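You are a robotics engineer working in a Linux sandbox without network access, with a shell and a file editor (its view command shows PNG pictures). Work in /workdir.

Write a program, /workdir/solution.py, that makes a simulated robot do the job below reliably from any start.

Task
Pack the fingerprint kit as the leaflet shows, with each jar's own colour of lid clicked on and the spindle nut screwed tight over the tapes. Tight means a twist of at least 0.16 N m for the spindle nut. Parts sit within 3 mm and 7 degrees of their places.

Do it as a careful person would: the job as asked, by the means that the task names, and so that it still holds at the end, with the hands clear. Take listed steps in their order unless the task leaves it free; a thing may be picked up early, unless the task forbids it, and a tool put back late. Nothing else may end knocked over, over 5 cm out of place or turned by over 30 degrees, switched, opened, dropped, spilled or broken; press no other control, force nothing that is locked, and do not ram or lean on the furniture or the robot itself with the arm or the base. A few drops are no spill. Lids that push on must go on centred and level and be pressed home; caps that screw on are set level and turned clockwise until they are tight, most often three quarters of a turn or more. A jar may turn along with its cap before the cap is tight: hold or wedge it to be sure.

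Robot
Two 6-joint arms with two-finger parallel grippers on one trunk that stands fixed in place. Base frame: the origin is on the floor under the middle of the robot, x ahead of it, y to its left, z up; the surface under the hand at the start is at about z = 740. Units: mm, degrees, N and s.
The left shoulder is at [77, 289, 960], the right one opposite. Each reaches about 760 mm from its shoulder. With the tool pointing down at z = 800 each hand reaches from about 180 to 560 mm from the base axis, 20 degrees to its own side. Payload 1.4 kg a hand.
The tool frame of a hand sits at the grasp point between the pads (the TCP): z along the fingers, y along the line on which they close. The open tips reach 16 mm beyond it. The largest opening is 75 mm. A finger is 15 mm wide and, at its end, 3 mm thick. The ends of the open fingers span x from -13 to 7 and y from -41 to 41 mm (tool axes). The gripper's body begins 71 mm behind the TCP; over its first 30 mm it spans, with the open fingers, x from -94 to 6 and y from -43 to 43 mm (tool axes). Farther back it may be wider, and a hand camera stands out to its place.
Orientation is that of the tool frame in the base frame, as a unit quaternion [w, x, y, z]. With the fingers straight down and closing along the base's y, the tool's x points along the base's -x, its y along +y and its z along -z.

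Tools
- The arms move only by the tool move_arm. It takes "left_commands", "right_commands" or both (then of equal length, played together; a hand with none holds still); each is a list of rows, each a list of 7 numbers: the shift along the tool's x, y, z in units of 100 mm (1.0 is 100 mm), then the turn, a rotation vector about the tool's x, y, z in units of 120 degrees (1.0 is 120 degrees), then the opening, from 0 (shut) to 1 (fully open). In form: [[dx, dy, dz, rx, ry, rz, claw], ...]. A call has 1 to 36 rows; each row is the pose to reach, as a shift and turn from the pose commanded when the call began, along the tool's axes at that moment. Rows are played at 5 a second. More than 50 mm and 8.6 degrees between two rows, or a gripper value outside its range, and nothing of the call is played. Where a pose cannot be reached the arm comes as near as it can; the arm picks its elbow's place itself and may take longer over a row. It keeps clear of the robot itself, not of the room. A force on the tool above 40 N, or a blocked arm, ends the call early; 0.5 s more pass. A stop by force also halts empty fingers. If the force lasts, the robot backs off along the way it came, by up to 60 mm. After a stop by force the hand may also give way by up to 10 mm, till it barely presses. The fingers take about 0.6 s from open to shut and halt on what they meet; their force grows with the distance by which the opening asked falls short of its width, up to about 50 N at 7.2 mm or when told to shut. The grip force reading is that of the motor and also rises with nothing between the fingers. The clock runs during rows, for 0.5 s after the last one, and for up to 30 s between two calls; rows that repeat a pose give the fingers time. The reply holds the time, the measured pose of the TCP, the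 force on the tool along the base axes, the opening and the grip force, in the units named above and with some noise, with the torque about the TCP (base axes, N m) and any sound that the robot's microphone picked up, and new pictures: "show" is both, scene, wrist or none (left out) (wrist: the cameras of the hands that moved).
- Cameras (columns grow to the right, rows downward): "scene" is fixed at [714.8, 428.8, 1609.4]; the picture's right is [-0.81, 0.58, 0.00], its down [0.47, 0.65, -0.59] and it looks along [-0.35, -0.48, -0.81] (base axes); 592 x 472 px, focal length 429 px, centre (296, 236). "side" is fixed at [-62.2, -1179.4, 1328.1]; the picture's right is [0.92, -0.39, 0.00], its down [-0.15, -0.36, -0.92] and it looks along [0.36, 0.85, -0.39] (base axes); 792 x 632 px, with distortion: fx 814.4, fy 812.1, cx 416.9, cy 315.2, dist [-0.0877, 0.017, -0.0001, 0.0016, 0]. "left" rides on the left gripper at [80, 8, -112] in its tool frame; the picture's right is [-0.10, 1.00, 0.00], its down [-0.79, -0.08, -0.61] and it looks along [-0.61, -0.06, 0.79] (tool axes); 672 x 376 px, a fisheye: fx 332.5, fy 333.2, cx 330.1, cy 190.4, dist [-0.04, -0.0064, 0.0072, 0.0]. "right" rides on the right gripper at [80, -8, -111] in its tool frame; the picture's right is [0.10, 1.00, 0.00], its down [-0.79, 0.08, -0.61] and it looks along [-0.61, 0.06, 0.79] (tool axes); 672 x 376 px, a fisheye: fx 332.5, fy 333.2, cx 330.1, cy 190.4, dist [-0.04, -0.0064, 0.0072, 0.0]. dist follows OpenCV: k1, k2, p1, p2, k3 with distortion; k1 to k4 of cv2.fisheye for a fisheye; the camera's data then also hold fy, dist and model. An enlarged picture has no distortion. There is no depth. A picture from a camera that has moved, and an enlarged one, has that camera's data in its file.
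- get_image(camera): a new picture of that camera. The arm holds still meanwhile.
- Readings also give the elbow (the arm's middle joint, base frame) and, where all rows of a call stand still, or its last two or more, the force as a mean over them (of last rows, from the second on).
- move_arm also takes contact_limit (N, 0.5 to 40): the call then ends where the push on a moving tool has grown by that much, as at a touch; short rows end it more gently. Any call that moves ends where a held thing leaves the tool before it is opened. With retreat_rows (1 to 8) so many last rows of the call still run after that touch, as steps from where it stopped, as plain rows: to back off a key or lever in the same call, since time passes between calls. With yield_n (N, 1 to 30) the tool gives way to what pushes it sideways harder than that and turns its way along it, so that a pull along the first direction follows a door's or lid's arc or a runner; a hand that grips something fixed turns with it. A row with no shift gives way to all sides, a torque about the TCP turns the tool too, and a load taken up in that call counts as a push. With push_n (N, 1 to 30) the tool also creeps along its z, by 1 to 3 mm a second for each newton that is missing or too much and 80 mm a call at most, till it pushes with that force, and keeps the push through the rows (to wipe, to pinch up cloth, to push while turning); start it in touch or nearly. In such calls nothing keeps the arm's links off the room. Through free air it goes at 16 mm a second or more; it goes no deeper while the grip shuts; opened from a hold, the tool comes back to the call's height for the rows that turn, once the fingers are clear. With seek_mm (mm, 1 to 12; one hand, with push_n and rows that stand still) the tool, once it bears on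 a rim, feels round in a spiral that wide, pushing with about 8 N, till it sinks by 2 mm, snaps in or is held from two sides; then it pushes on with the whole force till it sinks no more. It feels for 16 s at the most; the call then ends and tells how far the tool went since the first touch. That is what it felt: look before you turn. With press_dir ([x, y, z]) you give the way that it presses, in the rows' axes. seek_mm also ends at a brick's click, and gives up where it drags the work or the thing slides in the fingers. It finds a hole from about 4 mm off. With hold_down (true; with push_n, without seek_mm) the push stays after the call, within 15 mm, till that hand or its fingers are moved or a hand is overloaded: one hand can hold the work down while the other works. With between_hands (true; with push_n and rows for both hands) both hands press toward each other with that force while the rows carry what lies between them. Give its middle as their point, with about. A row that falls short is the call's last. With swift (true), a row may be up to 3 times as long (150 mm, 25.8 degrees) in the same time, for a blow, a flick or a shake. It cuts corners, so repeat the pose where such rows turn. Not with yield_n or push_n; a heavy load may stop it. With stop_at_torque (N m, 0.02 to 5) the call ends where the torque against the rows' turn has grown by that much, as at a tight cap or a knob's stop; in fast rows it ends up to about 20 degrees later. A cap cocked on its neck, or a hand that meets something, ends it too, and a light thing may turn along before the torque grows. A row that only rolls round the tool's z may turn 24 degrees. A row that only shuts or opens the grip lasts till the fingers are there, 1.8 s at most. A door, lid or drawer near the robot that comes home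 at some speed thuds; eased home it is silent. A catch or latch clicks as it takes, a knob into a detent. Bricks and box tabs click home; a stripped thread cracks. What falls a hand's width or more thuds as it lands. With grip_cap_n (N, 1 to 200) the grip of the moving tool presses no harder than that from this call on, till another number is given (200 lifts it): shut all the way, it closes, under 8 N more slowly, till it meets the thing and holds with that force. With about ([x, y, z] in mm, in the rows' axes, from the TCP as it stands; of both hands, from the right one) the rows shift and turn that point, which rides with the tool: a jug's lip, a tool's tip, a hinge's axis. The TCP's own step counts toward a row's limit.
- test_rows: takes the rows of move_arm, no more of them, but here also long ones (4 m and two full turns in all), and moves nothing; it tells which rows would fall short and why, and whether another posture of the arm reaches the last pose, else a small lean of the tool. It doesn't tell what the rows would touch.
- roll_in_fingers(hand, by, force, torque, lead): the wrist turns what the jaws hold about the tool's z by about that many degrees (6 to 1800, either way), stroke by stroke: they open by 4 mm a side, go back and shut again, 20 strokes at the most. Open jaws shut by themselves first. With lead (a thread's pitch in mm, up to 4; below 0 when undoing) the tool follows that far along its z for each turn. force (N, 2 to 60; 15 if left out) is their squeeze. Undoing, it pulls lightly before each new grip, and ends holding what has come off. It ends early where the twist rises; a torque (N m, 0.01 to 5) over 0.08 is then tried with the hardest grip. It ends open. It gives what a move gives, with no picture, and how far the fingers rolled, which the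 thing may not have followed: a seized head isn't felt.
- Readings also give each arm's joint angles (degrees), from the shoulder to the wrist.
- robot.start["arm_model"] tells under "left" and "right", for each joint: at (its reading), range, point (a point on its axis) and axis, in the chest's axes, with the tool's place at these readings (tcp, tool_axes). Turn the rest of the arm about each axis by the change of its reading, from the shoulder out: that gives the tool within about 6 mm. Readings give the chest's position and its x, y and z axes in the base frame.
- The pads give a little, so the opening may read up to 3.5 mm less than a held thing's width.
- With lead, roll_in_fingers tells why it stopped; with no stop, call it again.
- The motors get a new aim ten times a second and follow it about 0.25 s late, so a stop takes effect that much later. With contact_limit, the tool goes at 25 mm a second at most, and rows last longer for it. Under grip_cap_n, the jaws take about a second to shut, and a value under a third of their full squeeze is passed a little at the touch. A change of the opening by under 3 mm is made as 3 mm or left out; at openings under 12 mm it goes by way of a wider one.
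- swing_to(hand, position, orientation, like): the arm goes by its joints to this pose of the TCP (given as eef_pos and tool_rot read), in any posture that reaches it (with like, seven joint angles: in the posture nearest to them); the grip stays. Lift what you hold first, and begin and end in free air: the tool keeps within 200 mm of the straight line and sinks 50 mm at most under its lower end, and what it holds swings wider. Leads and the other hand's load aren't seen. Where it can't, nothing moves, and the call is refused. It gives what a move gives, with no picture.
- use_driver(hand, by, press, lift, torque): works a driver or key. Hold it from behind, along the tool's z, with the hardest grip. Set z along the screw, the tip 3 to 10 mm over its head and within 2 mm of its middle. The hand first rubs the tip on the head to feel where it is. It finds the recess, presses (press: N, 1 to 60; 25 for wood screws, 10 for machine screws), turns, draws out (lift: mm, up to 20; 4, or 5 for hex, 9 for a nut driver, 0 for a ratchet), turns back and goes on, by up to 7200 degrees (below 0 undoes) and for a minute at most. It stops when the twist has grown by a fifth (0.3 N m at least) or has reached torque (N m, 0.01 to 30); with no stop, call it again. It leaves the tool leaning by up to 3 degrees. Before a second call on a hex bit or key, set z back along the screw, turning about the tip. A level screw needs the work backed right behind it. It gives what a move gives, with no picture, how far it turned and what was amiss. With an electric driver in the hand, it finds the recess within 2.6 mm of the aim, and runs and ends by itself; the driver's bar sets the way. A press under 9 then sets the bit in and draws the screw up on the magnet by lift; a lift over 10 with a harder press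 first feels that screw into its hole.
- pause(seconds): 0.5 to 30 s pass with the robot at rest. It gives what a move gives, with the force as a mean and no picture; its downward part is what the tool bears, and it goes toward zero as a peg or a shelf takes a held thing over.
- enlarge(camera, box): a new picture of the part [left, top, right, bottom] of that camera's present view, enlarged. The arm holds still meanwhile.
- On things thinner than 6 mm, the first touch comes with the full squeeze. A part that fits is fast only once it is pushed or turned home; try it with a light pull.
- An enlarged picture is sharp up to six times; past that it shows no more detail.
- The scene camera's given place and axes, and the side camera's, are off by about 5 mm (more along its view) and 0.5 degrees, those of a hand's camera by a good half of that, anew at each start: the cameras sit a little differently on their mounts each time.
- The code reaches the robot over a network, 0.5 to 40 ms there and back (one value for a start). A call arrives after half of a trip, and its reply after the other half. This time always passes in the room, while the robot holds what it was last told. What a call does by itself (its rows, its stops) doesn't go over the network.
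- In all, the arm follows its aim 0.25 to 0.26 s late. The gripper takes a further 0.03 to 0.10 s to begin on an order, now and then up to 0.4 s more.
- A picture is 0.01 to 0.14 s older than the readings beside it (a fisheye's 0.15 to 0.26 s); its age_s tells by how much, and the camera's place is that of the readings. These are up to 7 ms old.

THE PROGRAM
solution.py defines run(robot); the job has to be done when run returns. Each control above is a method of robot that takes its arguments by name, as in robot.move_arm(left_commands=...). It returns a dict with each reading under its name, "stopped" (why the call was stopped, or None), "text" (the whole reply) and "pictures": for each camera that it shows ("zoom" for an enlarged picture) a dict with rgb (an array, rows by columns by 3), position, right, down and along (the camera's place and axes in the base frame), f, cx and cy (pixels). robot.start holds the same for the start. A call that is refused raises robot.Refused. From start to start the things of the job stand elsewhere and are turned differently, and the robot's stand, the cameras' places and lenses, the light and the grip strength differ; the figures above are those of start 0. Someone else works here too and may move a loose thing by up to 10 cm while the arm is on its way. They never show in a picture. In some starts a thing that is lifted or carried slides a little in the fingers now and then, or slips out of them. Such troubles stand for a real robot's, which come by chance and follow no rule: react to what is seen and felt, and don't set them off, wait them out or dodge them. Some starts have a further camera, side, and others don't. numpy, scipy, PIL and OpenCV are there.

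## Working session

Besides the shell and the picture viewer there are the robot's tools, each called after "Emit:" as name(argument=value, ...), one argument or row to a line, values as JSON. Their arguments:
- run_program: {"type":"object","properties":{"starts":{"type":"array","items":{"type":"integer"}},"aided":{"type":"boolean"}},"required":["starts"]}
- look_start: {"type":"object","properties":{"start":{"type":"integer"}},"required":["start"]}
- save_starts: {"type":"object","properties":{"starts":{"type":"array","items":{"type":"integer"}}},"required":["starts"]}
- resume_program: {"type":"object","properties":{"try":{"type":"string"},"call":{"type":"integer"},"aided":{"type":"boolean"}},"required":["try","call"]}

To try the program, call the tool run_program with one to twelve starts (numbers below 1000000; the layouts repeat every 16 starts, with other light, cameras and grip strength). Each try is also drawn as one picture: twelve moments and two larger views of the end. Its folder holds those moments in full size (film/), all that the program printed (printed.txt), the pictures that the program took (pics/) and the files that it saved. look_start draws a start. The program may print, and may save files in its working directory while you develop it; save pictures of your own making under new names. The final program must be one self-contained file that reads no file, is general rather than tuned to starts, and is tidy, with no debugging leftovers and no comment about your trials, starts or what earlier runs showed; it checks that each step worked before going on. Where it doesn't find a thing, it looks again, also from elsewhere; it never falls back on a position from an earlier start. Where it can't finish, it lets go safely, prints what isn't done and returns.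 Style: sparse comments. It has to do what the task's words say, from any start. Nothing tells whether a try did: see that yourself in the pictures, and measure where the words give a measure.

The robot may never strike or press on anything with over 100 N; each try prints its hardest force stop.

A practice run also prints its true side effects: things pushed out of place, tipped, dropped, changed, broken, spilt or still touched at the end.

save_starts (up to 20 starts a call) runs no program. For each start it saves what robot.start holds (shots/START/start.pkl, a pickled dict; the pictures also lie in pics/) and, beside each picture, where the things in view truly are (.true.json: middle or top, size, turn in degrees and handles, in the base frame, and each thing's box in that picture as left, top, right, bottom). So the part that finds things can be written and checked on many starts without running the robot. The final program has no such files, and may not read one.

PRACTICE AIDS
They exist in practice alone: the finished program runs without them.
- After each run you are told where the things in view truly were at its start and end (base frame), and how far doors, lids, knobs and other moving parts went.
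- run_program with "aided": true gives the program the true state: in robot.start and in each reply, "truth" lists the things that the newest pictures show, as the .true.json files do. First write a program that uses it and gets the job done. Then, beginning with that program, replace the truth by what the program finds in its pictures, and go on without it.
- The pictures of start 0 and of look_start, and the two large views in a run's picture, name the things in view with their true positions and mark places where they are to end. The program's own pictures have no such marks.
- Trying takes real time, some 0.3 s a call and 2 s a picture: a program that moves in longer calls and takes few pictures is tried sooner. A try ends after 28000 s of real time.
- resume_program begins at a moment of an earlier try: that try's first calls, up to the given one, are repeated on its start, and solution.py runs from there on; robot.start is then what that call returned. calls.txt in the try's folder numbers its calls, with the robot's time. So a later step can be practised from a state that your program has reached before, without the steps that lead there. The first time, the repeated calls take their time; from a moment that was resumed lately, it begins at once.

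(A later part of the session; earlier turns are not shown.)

```bash
cd /workdir && wc -l src/*.py && cat src/h_job.py
```

```text
  209 src/a_geom.py
  171 src/b_shapes.py
  174 src/c1_track.py
  101 src/c2_detect.py
  235 src/d_arm.py
  237 src/e_world.py
  150 src/f_survey.py
  169 src/g_plan.py
  355 src/h_job.py
 1801 total
from g_plan import *
#MAIN


# ---------------------------------------------------------------- the job

CREEP = np.array([0.18, 0.07, 0.18, 0.05, 0.3, 0.05])
SLIDES = [(4 + abs(way) / 8, np.r_[way * Z, 0, 0, 0], [0.6, 0.2, 1.5, 0.2, 1, 0.2]) for way in (0, -4, -8, -12, -16, -20, 4, 8, 12)]
SWIVELS = [(5 + abs(angle) / 8, np.r_[0, 0, 0, angle * Y], [1.2, 0.2, 1.2, 0.3, 2 + abs(angle) / 15, 0.3])
           for size in (4, 9, 15, 22, 30, 40) for angle in (size, -size)]
SLIPS = SLIDES[:6] + [(6, 0, 10 * CREEP)] + SWIVELS
KNOCKS = [(cost - 2, *doubt) for cost, *doubt in SLIPS + SLIDES[6:]]
FIRST = 1  #DBG
SEATED = [0.6, 0.6, 0.4, 0.7, 0.7, 1.0]
STUCK = [(7, np.r_[height * Z, 0, 0, 0], [1.2, 1.2, 2, 2.5, 2.5, 1.5]) for height in (6, 11, 16, 22)]
LEANS = [(4, np.r_[0, 0, 0, turn], [1, 1, 0.3, 2, 2, 0]) for turn in 6 * circle(6)]
PECKS = np.vstack([np.zeros((2, 3)), 1.6 * circle(5)])
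TIGHT = 0.24


def centred(T, part):
    """A part's pose in the tool's frame, once the fingers have squared it up between them."""
    up = unit(T[:3, 2] * [1, 0, 1])
    side = unit(T[:3, 1] - up * (up @ T[:3, 1])) if part.is_round else max(Y, -Y, np.cross(up, Y), np.cross(Y, up), key=lambda v: v @ T[:3, 1])
    return pose(T[:3, 3] * [1, 0, 1], np.c_[np.cross(side, up), side, up])


class Packer(Planner):
    unsure = True  # whether the table has to be looked over before the next step
    way, setbacks = None, 0  # the plan for the part in hand, and how often it was tried

    def reach_for(self, part, plan):
        """Brings the open fingers around a part, looking twice on the way down."""
        arm = plan.arm
        target = lambda height: raised(part.pose @ plan.grasp, height)
        for other in self.arms:
            if other is not arm:
                self.park(other)
        lift = hover_height(part, plan.grip)
        self.travel(arm, target(lift), min(OPEN, plan.grip.width + SPARE))
        for height, tolerance in ((lift - 20, np.inf), (0, 1.5)):
            doubts = [(4, 0, [5, 5, 0, 0, 0, 0 if part.is_round else 5])] + LEANS * part.is_slim
            if not self.confirm(part, doubts, arm) and not part.done:
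                part.deny('it is not where it was seen')
            arm.lower(target(height), PAD, tolerance)

    def grips(self, plan, force):
        plan.arm.squeeze(force)
        log('  gripped', plan.arm.width)  #DBG
        return abs(plan.arm.width - plan.grip.width) < 5

    def take(self, part, plan):
        arm, before = plan.arm, (self.belief.mean.copy(), self.belief.cov.copy())
        try:
            self.reach_for(part, plan)
            log('  off', to_twist(inverse(part.pose @ plan.grasp) @ arm.pose))  #DBG
            if not self.grips(plan, part.kind.squeeze):
                part.deny('the fingers did not close on it')
        except Failure:
            self.belief.mean, self.belief.cov = before  # the looks may have fitted the wrong edges
            raise
        part.origin = part.pose
        part.put(arm.pose @ centred(inverse(arm.pose) @ part.pose, part), [1, 0.4, 0.7, 0.7, 0.7, 0.7], arm)
        arm.load = part
        arm.rise(30)
        self.check_load(arm)
        log('  in hand', to_twist(plan.grasp @ part.local(self.belief.mean)), arm.width)  #DBG

    def check_load(self, arm, doubts=SLIPS):
        """Measures how the part sits in the fingers."""
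        part = arm.load
        if arm.width < 6:
            raise Failure('it has slipped out of the fingers')
        self.belief.loosen(part.block, CREEP)
        return self.look(arm, part, doubts)

    def holding(self, arm, T):
        """The tool pose that puts the held part at this pose."""
        return T @ inverse(arm.load.local(self.belief.mean))

    def foot(self, arm):
        return arm.load.local(self.belief.mean)[:3, 3]

    def seat(self, part):
        return self.caddy.pose @ part.seat

    def offset(self, part):
        return (inverse(self.seat(part)) @ part.pose)[:3, 3]

    def bring(self, arm, seat, entry):
        """Carries the held part to over a seat; returns the tool's pose by the part's height over that seat."""
        part = arm.load
        turns = spin(Z, np.arange(0, 360, 6.0 if part.is_round else 180))
        for spare in (1, 4, 8):
            costs = self.rate(arm, self.holding(arm, raised(seat() @ turns, spare)), arm.width + SPARE, entry + 25, self.obstacles(arm, part))
            if np.isfinite(costs.min()):
                break
        else:
            raise Failure('its place is out of reach')
        turn = turns[costs.argmin()]
        target = lambda height: self.holding(arm, raised(seat() @ turn, height))
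        log('  bring', spare, costs.min(), heading_of(target(0)), arm.solve(target(0)))  #DBG
        self.travel(arm, target(entry + 26 + 12 * (part.kind.shape is TAPE)))
        return target

    def release(self, plan, rest, parent=None):
        """Lets go of the held part where it comes to rest, turned as it is."""
        arm, part = plan.arm, plan.arm.load
        rest = rest @ spin(Z, yaw_of(inverse(rest) @ part.pose))
        arm.open(arm.width + SPARE)
        arm.load = None
        part.put(rest, SEATED, parent)
        arm.rise(hover_height(part, plan.grip))

    def set_down(self, plan):
        arm, part = plan.arm, plan.arm.load
        entry = DEPTH if plan.site[2, 3] > TABLE + 3 else 0
        target = self.bring(arm, lambda: plan.site, entry)
        for height in (entry + 10, -1):
            self.check_load(arm)
            arm.slide(target(height), self.foot(arm), step=6)
        self.release(plan, pose([*part.pose[:2, 3], plan.site[2, 3]], plan.site[:3, :3]))
        part.stand(part.pose, 1.5)
        if not self.confirm(part, [(4, 0, [4, 4, 0, 0, 0, 0])], arm):
            part.deny('it did not stay where it was put')

    def align(self, arm, doubts):
        """Looks at the held part over the caddy, with the fixed cameras too where the hand's own leaves doubt."""
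        part = arm.load
        seen = [self.check_load(arm, doubts)]
        if not seen[0][part].good: log('  NOT SEEN in hand')  #DBG
        spread = np.diag(self.belief.predict(lambda x: inverse(self.caddy.locate(x)) @ part.locate(x))[1])
        log('  align', self.offset(part), lean_of(part.pose), '+-', np.sqrt(spread), 'force', arm.force)  #DBG
        if len(self.truth): log('  truth', [(t['name'], t['centre'], t['tilt']) for t in self.truth if 'caddy' in t['name'] or norm(np.array(t['centre'])[:2] - part.pose[:2, 3]) < 15], 'believed', locus(part.pose, part.shape.spheres[:, 2].max() / 2 * Z), self.caddy.pose[:3, 3])  #DBG
        if spread[:2].sum() > 0.25 or not (seen[0][part].good and seen[0][self.caddy].good):
            seen += self.watch(part, [] if seen[0][part].good else doubts)
            log('  watched', self.offset(part), lean_of(part.pose))  #DBG
        fits = [fits[self.caddy] for fits in seen]
        if any(fit.amiss for fit in fits) and not any(fit.size >= 20 and fit.share > 0.58 for fit in fits):
            raise Failure('the caddy is not where it was seen')

    def sinks(self, arm):
        """Lets the held part creep into its seat; returns whether it went in. A push on the bottom would swivel it in the fingers."""
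        part, entry = arm.load, arm.load.kind.entry
        floor, rows = entry - 4 if part.kind in (LIDS, NUTS) else 4.5, 7
        for force, ceiling in ((4, entry - 2), (4, entry - 4), (4, entry - 4), (7, 10)):
            before = self.offset(part)[2]
            arm.creep(rows, force)
            log('  crept', rows, before, self.offset(part), 'force', arm.force[2])  #DBG
            if part.kind is NUTS and self.offset(part)[2] > floor:
                arm.creep(4, 8, seek_mm=4)
                log('  sought', self.offset(part))  #DBG
            *aside, height = self.offset(part)
            if height > ceiling or norm(aside) > (4 if height > entry - 8 else 8) or arm.width < 6:
                return False
            if height < floor:
                break
            rows = int((height - floor + 1) / np.clip((before - height) / rows, 1.4, 3.2)) + 1
        return True

    def enter(self, arm, target):
        """Lowers the held part into its seat, trying all around where it lands on the rim."""
        entry, doubts = arm.load.kind.entry, SLIPS
        for aside in pose(self.setbacks * PECKS):
            for height, tolerance in ((entry + 13, np.inf), (entry + 3, 1.2)):
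                self.align(arm, doubts)
                arm.lower(aside @ target(height), self.foot(arm), tolerance)
            inside = self.sinks(arm)
            arm.sync()
            if inside or 'snap' in arm.heard:
                return
            log('  RIM')  #DBG
            arm.slide(target(entry + 24))
            doubts = KNOCKS
        raise Failure('it does not go in')

    def press(self, arm):
        lid, rest = arm.load, arm.aim
        for force in (14, 22, 29, 35):
            if 'snap' not in arm.heard:
                arm.bear(-force * Z, point=self.foot(arm), rows=3, hold=2)
                log('  press', force, self.offset(lid), lean_of(lid.pose), arm.force, arm.torque)  #DBG
        arm.send(np.linspace(arm.aim, rest, 4)[1:], hold=2)
        if 'snap' not in arm.heard:
            self.check_load(arm, KNOCKS)
            if self.offset(lid)[2] > 1.2:
                raise Failure('it did not click')

    def start_thread(self, arm, target):
        seat = self.seat(arm.load)
        poses = seat @ spin(-Z, np.arange(0, 91, 5.0)) @ inverse(seat) @ target(self.offset(arm.load)[2] - 1)
        usable = np.isfinite(self.rate(arm, poses, arm.width + SPARE, 30, self.obstacles(arm, arm.load))).cumprod().sum()
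        log('  first stroke', 5 * usable - 5)  #DBG
        if usable > 1:
            arm.twist(poses[:usable], TIGHT)

    def insert(self, plan):
        arm, part = plan.arm, plan.arm.load
        target, arm.heard = self.bring(arm, lambda: self.seat(part), part.kind.entry), ''
        try:
            self.enter(arm, target)
            if part.kind is LIDS:
                self.press(arm)
            elif part.kind is NUTS:
                self.start_thread(arm, target)
        except (Failure, self.robot.Refused):
            if not (part.kind is LIDS and 'snap' in arm.heard):
                raise
        self.release(plan, raised(self.seat(part), self.offset(part)[2] * (part.kind is NUTS)), self.caddy)
        part.done = True
        if part.kind is NUTS:
            self.belief.loosen(part.block, [0, 0, 1.5, 0, 0, 0])
        if part.kind is not LIDS:
            self.inspect(part, arm)

    def inspect(self, part, arm=None):
        """Makes sure that a packed part sits in its place."""
        part.done = False
        if not self.confirm(part, STUCK + LEANS * part.is_slim, arm):
            part.deny('it did not stay in its place')
        T = inverse(self.seat(part)) @ part.pose
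        *aside, height = locus(T, part.middle) - part.middle
        log('  seated', part.name, np.r_[aside, height], lean_of(T), 'caddy', self.caddy.pose[:3, 3])  #DBG
        if norm(aside) > 2.7 or height > (12 if part.kind is NUTS else 3.5) or lean_of(T) > 6:
            raise Failure('it does not sit right')
        part.done = True

    def tighten(self, nut):
        """Turns the nut clockwise, stroke by stroke, till it is down and its torque stops the hand twice."""
        plan, sweep = self.plan_strokes(nut)
        arm, stops = plan.arm, 0
        self.reach_for(nut, plan)
        if norm(self.offset(nut)[:2]) > 4 or lean_of(nut.pose) > 8:
            nut.done = False
            raise Failure('it has come off its thread')
        grasp = spin(Z, yaw_of(inverse(self.seat(nut)) @ nut.pose)) @ plan.grasp
        tool = lambda angles: raised(self.seat(nut), self.offset(nut)[2] - 0.5) @ spin(-Z, angles) @ grasp
        for _ in range(int(3000 / sweep) + 4):
            low = self.offset(nut)[2] < 1
            if not self.grips(plan, 50 if low else 20):
                raise Failure('the fingers did not close on it')
            stopped = arm.twist(tool(np.linspace(0, sweep, int(sweep / (2.5 if low else 7)) + 2)[1:]), TIGHT)
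            log('  stroke', self.offset(nut), 'head', heading_of(arm.pose), 'T', arm.torque, 'w', arm.width, arm.heard)  #DBG
            stops = stops + 1 if stopped else 0
            arm.open(plan.grip.width + SPARE)
            if stops >= (2 if low else 4):
                break
            turned = sweep / 2 + wrap(heading_of(tool(sweep / 2)) - heading_of(arm.pose))
            arm.follow(arm.solve(tool(np.linspace(turned, 0, 12)[1:])), hold=1)
            self.belief.loosen(nut.block, [0, 0, 0.4, 0, 0, 0])
            if self.look(arm, nut, [(4, 0, [2, 2, 3, 3, 3, 0])])[self.caddy].amiss:
                raise Failure('the caddy is not where it was seen')
        arm.rise(hover_height(nut, plan.grip))
        if not (low and stops >= 2):
            raise Failure('it does not screw down tight')
        return True

    @property
    def carrier(self):
        return next((arm for arm in self.arms if arm.load), None)

    def withdraw(self, arm):
        arm.sync()
        if arm.load:
            arm.squeeze(arm.load.kind.squeeze)
            if arm.width < 6:
                arm.load.lose()
                arm.load = None
        if arm.pose[2, 3] < 925:
            if not arm.load:
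                arm.open(max(arm.opening, arm.width + SPARE))
            arm.rise(60)

    def take_stock(self):
        for arm in self.arms:
            self.withdraw(arm)
        if self.carrier:
            self.check_caddy(self.fixed_shots() + [(self.carrier, self.snap(self.carrier))])
        else:
            self.survey()
        self.unsure = False

    def attempt(self, step, part, tries):
        """Repeats a step till it says that it is done, and takes stock after each failure."""
        for arm in self.arms:
            arm.snags.clear()
        for _ in range(tries):
            try:
                if self.unsure:
                    self.take_stock()
                self.venture = None
                if step(part):
                    return True
            except (Failure, ValueError, self.robot.Refused) as failure:
                log('FAILURE', part.name, failure, __import__('traceback').format_exc() if isinstance(failure, ValueError) else '')  #DBG
                self.dump()  #DBG
                print(f'{part.name}: {failure}')
                self.unsure = True
                if self.venture:
                    self.venture[0].snags.append(self.venture[1])
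        return False

    def put_back(self, part):
        """Sets the held part down where it came from or elsewhere; at the last, without trusting what was seen of it in the hand."""
        if self.carrier:
            self.setbacks += 1
            if self.setbacks > 5:
                part.put(self.carrier.pose @ inverse(self.way.grasp), CREEP, self.carrier)
            sites = [part.origin, *self.free_sites(part)]
            self.set_down(self.way._replace(site=sites[max(self.setbacks - 3, 0) % 3 % len(sites)]))
        return True

    def pack(self, part):
        """Moves a part to its seat or to a site on the way; after two failures with it in hand, it is put back."""
        if not part.known:
            raise Failure('it is not to be seen')
        if not (part.done or self.carrier):
            self.way, self.setbacks = self.plan(part), 0
            self.take(part, self.way)
        if self.carrier and self.setbacks < 2:
            self.setbacks += 1
            (self.insert if self.way.site is None else self.set_down)(self.way)
        self.put_back(part)
        return part.done and (part.kind is not NUTS or self.tighten(part))

    def recheck(self, part):
        if part.done:
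            for arm in self.arms:
                self.park(arm)
            self.inspect(part)
        return part.done or self.pack(part)

    def work(self):
        """Packs all parts in order, then checks those that stand loose once more; returns what is left undone."""
        undone, parts = [], list(self.parts.values())
        loose = [part for part in parts if part.kind not in (JARS, LIDS, TAPES, NUTS)]
        for step, part in [(self.pack, part) for part in parts] + [(self.recheck, part) for part in loose]:
            log('=====', part.name, time.process_time()); self.dump() if self.caddy.known else 0  #DBG
            if part.name not in undone and (self.carrier or part.support in undone or not self.attempt(step, part, 9)):
                undone.append(part.name)
                self.attempt(self.put_back, self.carrier and self.carrier.load, 4)
        return undone


def run(robot):
    packer = Packer(robot)
    undone = packer.work()
    for arm in packer.arms:
        try:
            packer.withdraw(arm)
            if not arm.load:
                packer.park(arm)
        except (Failure, ValueError, robot.Refused) as failure:
            print(f'{arm.name} hand: {failure}')
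    print('Not done: ' + ', '.join(undone) if undone else 'The kit is packed.')
```

```bash
cd /workdir && cat mk.sh && cat st.py && cat pt.sh
```

```text
#!/bin/bash
# mk.sh [-f] files... : concatenates into solution.py; -f strips the #DBG lines
python3 - "$@" <<'P'
import sys
files=sys.argv[1:];final=files[0]=='-f';out=''
for f in files[final:]:
    s=open(f).read()
    if '#MAIN\n' in s: s=s.split('#MAIN\n',1)[1]
    out+=s
if final: out=''.join(l for l in out.splitlines(True) if '#DBG' not in l)
compile(out,'solution.py','exec')
open('solution.py','w').write(out)
P
import sys,re,glob
# st.py run : one line per part and start
for d in sorted(glob.glob('runs/%s_start*'%sys.argv[1]),key=lambda s:int(s.split('start')[1])):
    if len(sys.argv)>2 and d.split('start')[1] not in sys.argv[2:]: continue
    print('##',d[5:]);cur=None;out=[]
    for l in open(d+'/log.txt'):
        if l.startswith('====='):
            cur=[' '.join(l.split()[1:-1])];out.append(cur)
        elif cur is None: continue
        elif l.startswith('plan'):
            m=re.search(r'([\d.]+) (left|right) Grip\(width=([\d.]+).*pitch (-?\d+)',l);cur.append('%s%s/%.0f%s%s'%(m[2][0].upper(),m[4],float(m[1]),'e' if m[3]=='56' else '','' if 'site None' in l else '>'))
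        elif l.startswith('  RIM'): cur.append('RIM')
        elif 'NOT SEEN' in l: cur.append('ns')
        elif 'since the first touch' in l: cur.append('seek')
        elif l.startswith('FAILURE'): cur.append('F(%s)'%l.split(cur[0])[1].strip()[:24])
        elif l.startswith('strokes'): cur.append('strokes '+' '.join(l.split()[i] for i in (2,4,-1)))
        elif 'snap' in l and 'REPLY' in l: cur.append('snap')
        elif 'REPLY' in l and 'stopped' not in l and 'heard' not in l: pass
        elif 'REPLY' in l: cur.append('<%s>'%re.sub(r'stopped in row \d+ \(\w+ hand\): ','',l.split("': '")[1])[:26] if "': '" in l else '<?>')
    for c in out:
        r=[]
        for x in c[1:]:
            if r and r[-1][0]==x: r[-1][1]+=1
            else: r.append([x,1])
        s=' '.join(x+('*%d'%n if n>1 else '') for x,n in r)
        if len(r)>1+('lid' in c[0]) or '-a' in sys.argv: print('  ',c[0]+':',s[:330])
#!/bin/bash
# pt.sh run_start 'part' [-v] : the log of one part
f=runs/$1/log.txt
if [ "$3" = -v ]; then
awk -v p="===== $2" -v n="$2" 'index($0,"=====")==1{on=index($0,p)==1} on && (substr($0,1,6)!="      " || index($0,n) || index($0," caddy "))' $f | grep -v "REPLY {.truth\|joints allow\|REPLY {.stops so\|^direct" | cut -c1-140
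else awk -v p="===== $2" 'index($0,"=====")==1{on=index($0,p)==1} on' $f | grep -v "REPLY {.truth\|joints allow\|^      \|REPLY {'stops so\|^direct\|^   shot\|^found\|travel" | cut -c1-150; fi
```

```bash
cd /workdir && cat src/a_geom.py src/b_shapes.py
```

```text
"""Packs the fingerprint kit. Units are mm, degrees, N and s; poses are 4x4 matrices."""
from collections import namedtuple
from contextlib import suppress

import cv2
import numpy as np
from numpy.linalg import norm
from scipy.optimize import linear_sum_assignment
from scipy.spatial.transform import Rotation

TABLE, DECK = 740.0, 774.0
SIDES = {'left': 1, 'right': -1}
X, Y, Z = np.eye(3)


class Failure(Exception):
    pass
import time, pickle, os  #DBG
np.set_printoptions(suppress=True, precision=2, linewidth=220)  #DBG
def log(*a):  #DBG
    with open('log.txt', 'a') as f: print(*['%.2f' % v if isinstance(v, (float, np.floating)) else v for v in a], file=f)  #DBG


# ---------------------------------------------------------------- geometry

def unit(v):
    return v / np.maximum(norm(v, axis=-1, keepdims=True), 1e-9)


def rotation(vector):
    v = np.radians(vector)
    angle = norm(v, axis=-1)[..., None, None]
    k = np.cross(np.eye(3), v[..., None, :])
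    return np.eye(3) + np.sinc(angle / np.pi) * k + 0.5 * np.sinc(angle / (2 * np.pi)) ** 2 * (k @ k)


def pose(position=(0, 0, 0), turn=np.eye(3)):
    position = np.asarray(position, float)
    T = np.zeros(np.broadcast_shapes(position.shape[:-1], turn.shape[:-2]) + (4, 4))
    T[..., :3, :3], T[..., :3, 3], T[..., 3, 3] = turn, position, 1
    return T


def spin(axis, angle):
    return pose(turn=rotation(np.multiply.outer(angle, axis)))


def inverse(T):
    back = np.swapaxes(T[..., :3, :3], -1, -2)
    return pose(-(back @ T[..., :3, 3:])[..., 0], back)


def from_twist(d):
    return pose(d[..., :3], rotation(d[..., 3:]))


def to_twist(T):
    turn = Rotation.from_matrix(T[..., :3, :3].reshape(-1, 3, 3)).as_rotvec(degrees=True)
    return np.concatenate([T[..., :3, 3], turn.reshape(T.shape[:-2] + (3,))], -1)


def apply(T, points):
    return points @ np.swapaxes(T[..., :3, :3], -1, -2) + T[..., None, :3, 3]


def moved(T, spheres):
    points = apply(T, spheres[:, :3])
    return np.concatenate([points, np.broadcast_to(spheres[:, 3:], points.shape[:-1] + (1,))], -1)


def locus(T, point):
    return T[:3, :3] @ point + T[:3, 3]


def raised(T, height):
    return pose(np.multiply.outer(height, Z)) @ T


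def yaw_of(T):
    return np.degrees(np.arctan2(T[..., 1, 0], T[..., 0, 0]))


def lean_of(T):
    return np.degrees(np.arccos(np.clip(T[..., 2, 2], -1, 1)))


def wrap(angle, period=360):
    return (angle + period / 2) % period - period / 2


def circle(count):
    angle = (np.arange(count) + 0.5) * 2 * np.pi / count
    return np.stack([np.cos(angle), np.sin(angle), 0 * angle], -1)


def between(a, b, count):
    return np.add(a, np.multiply.outer((np.arange(count) + 0.5) / count, np.subtract(b, a)))


def easing(count):
    pace = np.cumsum(np.minimum(1, 0.4 * np.minimum(np.arange(count) + 1, count - np.arange(count))))
    return pace / pace[-1]


def grid(*axes):
    return np.stack(np.meshgrid(*axes, indexing='ij'), -1).reshape(-1, len(axes)).astype(float)


# ---------------------------------------------------------------- kinematics

DOWN = pose(turn=np.diag([-1.0, 1.0, -1.0]))
JOINT_POINTS = np.array([(0, 0, 0), (20, 0, 0), (20, 0, 264), (265, 0, 324), (265, 0, 250), (265, 0, 250)], float)
JOINT_ZERO = np.array([0, 0, 90, 90, 90, 0], float)
JOINT_LOW = np.array([-110, -60, 17, -87, 15, -117], float)
JOINT_HIGH = np.array([110, 110, 165, 87, 165, 117], float)


def tool_pose(position, heading, pitch):
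    """Fingers down, leaning towards the heading by the pitch, and closing along a level line."""
    return pose(position) @ spin(Z, heading) @ spin(-Y, pitch) @ DOWN


def shoulder(side):
    return np.array([60.0, 300.0 * side, 960.0])


def joint_axes(side):
    return np.array([-side * Z, Y, Y, Y, side * X, side * Z])


def links(side, q):
    """The frames of the six links, each at its joint, and that of the tool."""
    turns = rotation((q - JOINT_ZERO)[..., None] * joint_axes(side))
    frames, T = [], pose(shoulder(side))
    for i, offset in enumerate(np.diff(JOINT_POINTS, axis=0, prepend=0)):
        T = T @ pose(offset, turns[..., i, :, :])
        frames.append(T)
    return frames + [T @ pose([-44, 0, -166.3]) @ DOWN]


def forward(side, q):
    return links(side, q)[-1]


def jacobian(side, q):
    """Columns: the tool's shift and turn, in base axes, for one radian of each joint."""
    *frames, tool = links(side, q)
    axes = np.array([T[:3, :3] @ axis for T, axis in zip(frames, joint_axes(side))])
    return np.vstack([np.cross(axes, tool[:3, 3] - np.array(frames)[:, :3, 3]).T, axes.T])


def backward(side, T):
    """Joint angles for tool poses; NaN where the arm is too short."""
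    wrist = T[..., :3, 3] - 166.3 * T[..., :3, 2] - 44 * T[..., :3, 0] - shoulder(side)
    swing = np.arctan2(wrist[..., 1], wrist[..., 0])
    R = spin(-Z, np.degrees(swing)) @ T @ DOWN
    tip = np.arctan2(R[..., 0, 2], R[..., 2, 2])
    out = np.hypot(wrist[..., 0], wrist[..., 1]) - 20 + 74 * np.sin(tip)
    up = wrist[..., 2] + 74 * np.cos(tip)
    upper, lower = 264, np.hypot(245, 60)
    cosine = (out ** 2 + up ** 2 - upper ** 2 - lower ** 2) / (2 * upper * lower)
    bend = np.arccos(np.where(abs(cosine) <= 1, cosine, np.nan))
    q2 = np.arctan2(out, up) - np.arctan2(lower * np.sin(bend), upper + lower * np.cos(bend))
    q3 = bend + np.arctan2(60, 245)
    q5 = np.pi / 2 - side * np.arcsin(np.clip(R[..., 1, 2], -1, 1))
    q6 = side * np.arctan2(R[..., 1, 0], R[..., 1, 1])
    return np.degrees(np.stack([-side * swing, q2, q3, tip - q2 - q3 + np.pi, q5, q6], -1))


def slack(q):
    """Degrees to the nearest joint limit; negative where the pose is out of reach."""
    return np.nan_to_num(np.minimum(q - JOINT_LOW, JOINT_HIGH - q).min(-1), nan=-99)


# ---------------------------------------------------------------- pictures

class Picture:
    def __init__(self, data):
        self.rgb = data['rgb']
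        self.size = np.array(self.rgb.shape[1::-1])
        u, _, vt = np.linalg.svd(np.array([data['right'], data['down'], data['along']], float).T)
        self.nominal = pose(data['position'], u @ vt)
        self.focal = np.array([data['f'], data.get('fy', data['f'])], float)
        self.centre = np.array([data['cx'], data['cy']]) - 0.5
        self.fisheye = data.get('model') == 'fisheye'
        self.dist = np.resize(np.r_[data.get('dist', []), np.zeros(5)], 5)
        self.linear = cv2.GaussianBlur((self.rgb.astype(np.float32) / 100) ** 1.8, (0, 0), 0.7)

    def project(self, points):
        xy, depth, k = points[..., :2], points[..., 2:], self.dist
        if self.fisheye:
            angle = np.arctan2(norm(xy, axis=-1, keepdims=True), depth)
            m = unit(xy) * angle * np.polyval([k[3], k[2], k[1], k[0], 1], angle ** 2)
        else:
            m = np.clip(xy / np.maximum(depth, 1e-3), -3, 3)
            r2 = np.minimum((m ** 2).sum(-1, keepdims=True), 1.5)
            skew = 2 * m * (m @ k[[3, 2]])[..., None] + r2 * k[[3, 2]]
            m = m * np.polyval([k[4], k[1], k[0], 1], r2) + skew
        return m * self.focal + self.centre

    def holds(self, pixels, margin=3):
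        return ((pixels > margin) & (pixels < self.size - 1 - margin)).all(-1)


def sample(image, pixels):
    flat = pixels.reshape(-1, 2).astype(np.float32)
    rows = np.resize(flat, (len(flat) // 1024 + 1, 1024, 2))
    values = cv2.remap(image, rows, None, cv2.INTER_LINEAR, borderMode=cv2.BORDER_REPLICATE)
    return values.reshape((-1,) + image.shape[2:])[:len(flat)].reshape(pixels.shape[:-1] + image.shape[2:])
from a_geom import *
#MAIN


# ---------------------------------------------------------------- shapes

class Shape:
    """Edges for fitting to pictures, and upright boxes and cylinders for occlusion and collision."""

    def __init__(self):
        self.edges = np.zeros((0, 3, 3))  # point, tangent, direction towards the darker side (or zero)
        self.rods = np.zeros((0, 11))     # point on the axis, axis, free side (or zero), radius, taper
        self.solids = np.zeros((0, 7))    # centre, half sizes, round or not
        self.cores = np.zeros((0, 7))

    def line(self, a, b, spacing=4, dark=(0, 0, 0)):
        points = between(a, b, int(norm(np.subtract(b, a)) / spacing) + 1)
        rows = np.stack(np.broadcast_arrays(points, unit(np.subtract(b, a, dtype=float)), dark), 1)
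        self.edges = np.vstack([self.edges, rows])
        return self

    def ring(self, radius, z, at=(0, 0), dark=False):
        out = circle(int(12 + 1.4 * radius))
        rows = np.stack([radius * out + [*at, z], np.cross(Z, out), -out * dark], 1)
        self.edges = np.vstack([self.edges, rows])
        return self

    def rod(self, a, b, r0, r1, free=(0, 0, 0), count=0):
        length = norm(np.subtract(b, a))
        ends = [[*end, *np.subtract(b, a) / length, *free, radius, (r1 - r0) / length] for end, radius in ((a, r0), (b, r1))]
        self.rods = np.vstack([self.rods, between(*ends, count or int(length / 3) + 1)])
        return self

    def rim(self, radius, z, bevel):
        out = circle(int(12 + 1.4 * radius))
        rows = np.c_[(radius - bevel) * out + (z - bevel) * Z, np.cross(Z, out), unit(out + Z), 0 * out[:, :2] + [bevel, 0]]
        self.rods = np.vstack([self.rods, rows])
        return self

    def solid(self, centre, half, is_round=False, core=None):
        self.solids = np.vstack([self.solids, [*centre, *half, is_round]])
        if core is not None:
            self.cores = np.vstack([self.cores, [*centre, *np.subtract(core, 0.3), is_round]])
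        return self

    def lathe(self, profile, rings, at=(0, 0)):
        for (r0, z0), (r1, z1) in zip(profile, profile[1:]):
            if z1 - z0 > 3:
                self.rod((*at, z0), (*at, z1), r0, r1)
            if z1 > z0:
                wide, slim, half = max(r0, r1), min(r0, r1), (z1 - z0) / 2
                self.solid((*at, z0 + half), (wide, wide, half), True, (slim, slim, half + 0.25))
        for radius, z in rings:
            self.ring(radius, z, at)
        return self

    def box(self, low, high, bevel=0.0, spacing=4):
        low, high = np.add(low, bevel), np.subtract(high, bevel)
        corners = grid(*zip(low, high))
        for i, j in grid(range(8), range(8)).astype(int):
            if i < j and (corners[i] != corners[j]).sum() == 1:
                step = 2 * unit(corners[j] - corners[i])
                if bevel:
                    free = unit(np.sign((corners[i] + corners[j] - low - high).round(3)))
                    self.rod(corners[i] + step / 2, corners[j] - step / 2, bevel, bevel, free, 20)
                else:
                    self.line(corners[i] + step, corners[j] - step, spacing)
        half = (high - low) / 2
        return self.solid(low + half, half + bevel, core=half + 0.7 * bevel)

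    @property
    def spheres(self):
        return np.vstack([np.pad(self.edges[::3, 0], ((0, 0), (0, 1))), self.rods[::3, [0, 1, 2, 9]]])

    def outline(self, eye):
        centre, axis, free, radius, taper = np.hsplit(self.rods, [3, 6, 9, 10])
        along = ((eye - centre) * axis).sum(1, keepdims=True)
        across = eye - centre - along * axis
        cosine = (radius + taper * along) / np.maximum(norm(across, axis=1, keepdims=True), 1e-6)
        rows, ridge = [self.edges], (free[:, 2] > 0) & (radius[:, 0] < 1.5) & ((across * free)[:, :2].sum(1) > 0)
        for sign in (1, -1):
            out = cosine * unit(across) + sign * np.sqrt(np.maximum(1 - cosine ** 2, 0)) * np.cross(axis, unit(across))
            exists = (abs(cosine[:, 0]) < 1) & (((out - 0.7 * free) * free).sum(1) >= 0)
            rows.append(np.stack([centre + radius * out, axis + taper * out, 0 * out], 1)[exists])
            ridge &= ~exists
        rows = np.vstack(rows + [np.stack([centre + radius * Z, axis, 0 * free], 1)[ridge]])
        return rows[~Solids([(pose(), self.cores)]).hide(eye, rows[:, 0])]


class Solids:
    def __init__(self, groups):
        groups = [(T, rows) for T, rows in groups if len(rows)]
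        self.frames = np.vstack([np.zeros((0, 4, 4))] + [T @ pose(rows[:, :3]) for T, rows in groups])
        rows = np.vstack([np.zeros((0, 7))] + [rows for _, rows in groups])
        self.half, self.is_round = rows[:, 3:6], rows[:, 6] > 0

    def hide(self, eye, points, margin=0.0):
        """Which points lie behind or inside a solid."""
        frames = inverse(self.frames)
        start = apply(frames, np.atleast_2d(eye))
        way = apply(frames, points) - start + 1e-9
        half = (self.half + [margin, margin, 0])[:, None]
        t0, t1 = (-half - start) / way, (half - start) / way
        near, far = np.minimum(t0, t1).max(-1), np.maximum(t0, t1).min(-1)
        a, b = (way[..., :2] ** 2).sum(-1), (way * start)[..., :2].sum(-1)
        root = np.sqrt(np.maximum(b * b - a * ((start[..., :2] ** 2).sum(-1) - half[..., 0] ** 2), 0))
        near = np.where(self.is_round[:, None], np.maximum(near, (-b - root) / a), near)
        far = np.where(self.is_round[:, None], np.minimum(far, (-b + root) / a), far)
        return ((near < far) & (near < 1) & (far > 0)).any(0)

    def distance(self, points, limit=60.0):
        flat = points.reshape(-1, 3)
        best = np.full(len(flat), float(limit))
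        for T, half, is_round in zip(self.frames, self.half, self.is_round):
            near = np.flatnonzero((abs(flat - T[:3, 3]) < abs(T[:3, :3]) @ half + limit).all(1))
            local = abs((flat[near] - T[:3, 3]) @ T[:3, :3])
            if is_round:
                local[:, 0], local[:, 1] = np.hypot(local[:, 0], local[:, 1]), -1e3
            gap = local - half
            best[near] = np.minimum(best[near], norm(np.maximum(gap, 0), axis=1) + np.minimum(gap.max(1), 0))
        return best.reshape(points.shape[:-1])


def caddy_shape():
    shape = Shape().box((-170, -80, TABLE - DECK), (170, 80, 0), spacing=7)
    shape.edges = shape.edges[shape.edges[:, 0, 2] > TABLE - DECK + 1]
    for x, radius in ((-140, 6.75), (-98, 6.75), (-56, 6.75), (-5, 12.75), (53, 19.75)):
        shape.ring(radius, 0, (x, 42), dark=True)
    shape.ring(27, 0, (-125, -40), dark=True).ring(27, 0, (-60, -40)).ring(27, 0, (5, -40))
    shape.ring(22.8, 0, (-60, -40), dark=True)
    for x, sign in grid((66, 104, 142), (1, -1)):
        shape.line((x + sign * 8.75, -67, 0), (x + sign * 8.75, -13, 0), dark=-sign * X)
        shape.line((x - 7, sign * 28.75 - 40, 0), (x + 7, sign * 28.75 - 40, 0), dark=-sign * Y)
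    return shape.lathe([(12, 0), (12, 47), (9, 50), (3, 50), (3, 61.3), (2.3, 62)], [(12, 47), (9, 50), (2.3, 62)], (125, 40))


def finger_shape(opening):
    outer = [(6.5, 2.5, 13.3), (6.9, 3.6, 5.9), (6.7, 5.2, -3.2), (7.1, 6.8, -13), (7.7, 8.9, -19.5), (7.8, 12.5, -28.4),
             (8.2, 19.7, -46.4)]
    inner = [(-1.8, 0, 15.8), (-4.7, -0.2, 14.8), (-12.3, -0.2, 7), (-17.7, -0.1, 0.9), (-27, 0.4, -9.6), (-41.3, 1.4, -25.7)]
    slices = [(-8, 3, 11, 16), (-15, 4, 4, 11), (-24, 5.5, -6, 4), (-37, 9, -20, -6), (-55, 16, -38, -20), (-94, 23, -71, -38)]
    shape = Shape().solid((-42, 0, -86), (52, 45, 15))
    for sign in (1, -1):
        for line in (outer, inner) if opening > 30 else (outer,):
            points = np.add(line, opening / 2 * Y) * [1, sign, 1]
                shape.line(a, b, 2.5)
        for back, thick, low, high in slices:
            centre = ((back + 7.5) / 2, sign * (opening + thick) / 2, (low + high) / 2)
            shape.solid(centre, ((7.5 - back) / 2, thick / 2, (high - low) / 2))
    return shape


CADDY = caddy_shape()
JAR = Shape().lathe([(21, 0), (21, 36), (18, 36), (18, 45), (17, 46)], [(21, 1.5), (21, 23), (21, 35.7), (18, 45), (15.9, 46)])
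LID = Shape().lathe([(22.4, 0), (22.4, 13), (21, 15)], [(22.4, 0)]).rim(21.9, 15, 1)
CARD = Shape().box((-8, -28, 0), (8, 28, 66), bevel=2.2)
INK = Shape().box((-8, -27.6, 0), (8, 27.6, 66), bevel=2.2)
TAPE = Shape().lathe([(27, 0), (27, 24)], [(27, 0), (27, 24), (14.7, 24), (12.9, 24)])
NUT = Shape().lathe([(18, 0), (18, 16), (16, 18)], [(18, 0)]).rim(17.2, 18, 1.2)
TORCH = Shape().lathe([(11.9, 0), (11.9, 62), (14.4, 68), (14.4, 86)], [(11.9, 1), (14.4, 86), (12, 86)])
LOUPE = Shape().lathe([(19, 0), (19, 26), (16, 29), (16, 44)], [(19, 1.4), (19, 26), (16, 44), (12.9, 44)])
BRUSH = Shape().lathe([(6, 0), (6, 82), (6.5, 82), (6.5, 98), (7, 98), (9.5, 113), (12, 128), (12, 128.2), (8, 134)],
                      [(6, 1), (6.5, 82), (7, 98), (12, 128), (8, 134)])
WAND = Shape().lathe([(6, 0), (6, 82), (7.9, 82), (7.9, 101), (7, 102)], [(6, 1), (7.9, 82), (7, 102)])
BRUSH_RACK = Shape().box((-80, -25, 0), (80, 25, 26))
CARD_RACK = Shape().box((-75, -40, 0), (75, 40, 20))
LEAFLET = Shape().box((0, -109, 0), (2, 311, 300), spacing=12).box((-0.2, -73, 11), (0, 73, 80), spacing=7)
LEAFLET.solid((60, 101, 150), (58, 200, 150))
FURNITURE = Shape().solid((500, 0, TABLE - 50), (600, 1500, 50)).solid((40, 0, 830), (120, 430, 30))
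FURNITURE.solid((0, 0, 1200), (45, 45, 400), True).solid((60, 300, 920), (50, 50, 70), True).solid((60, -300, 920), (50, 50, 70), True)
```

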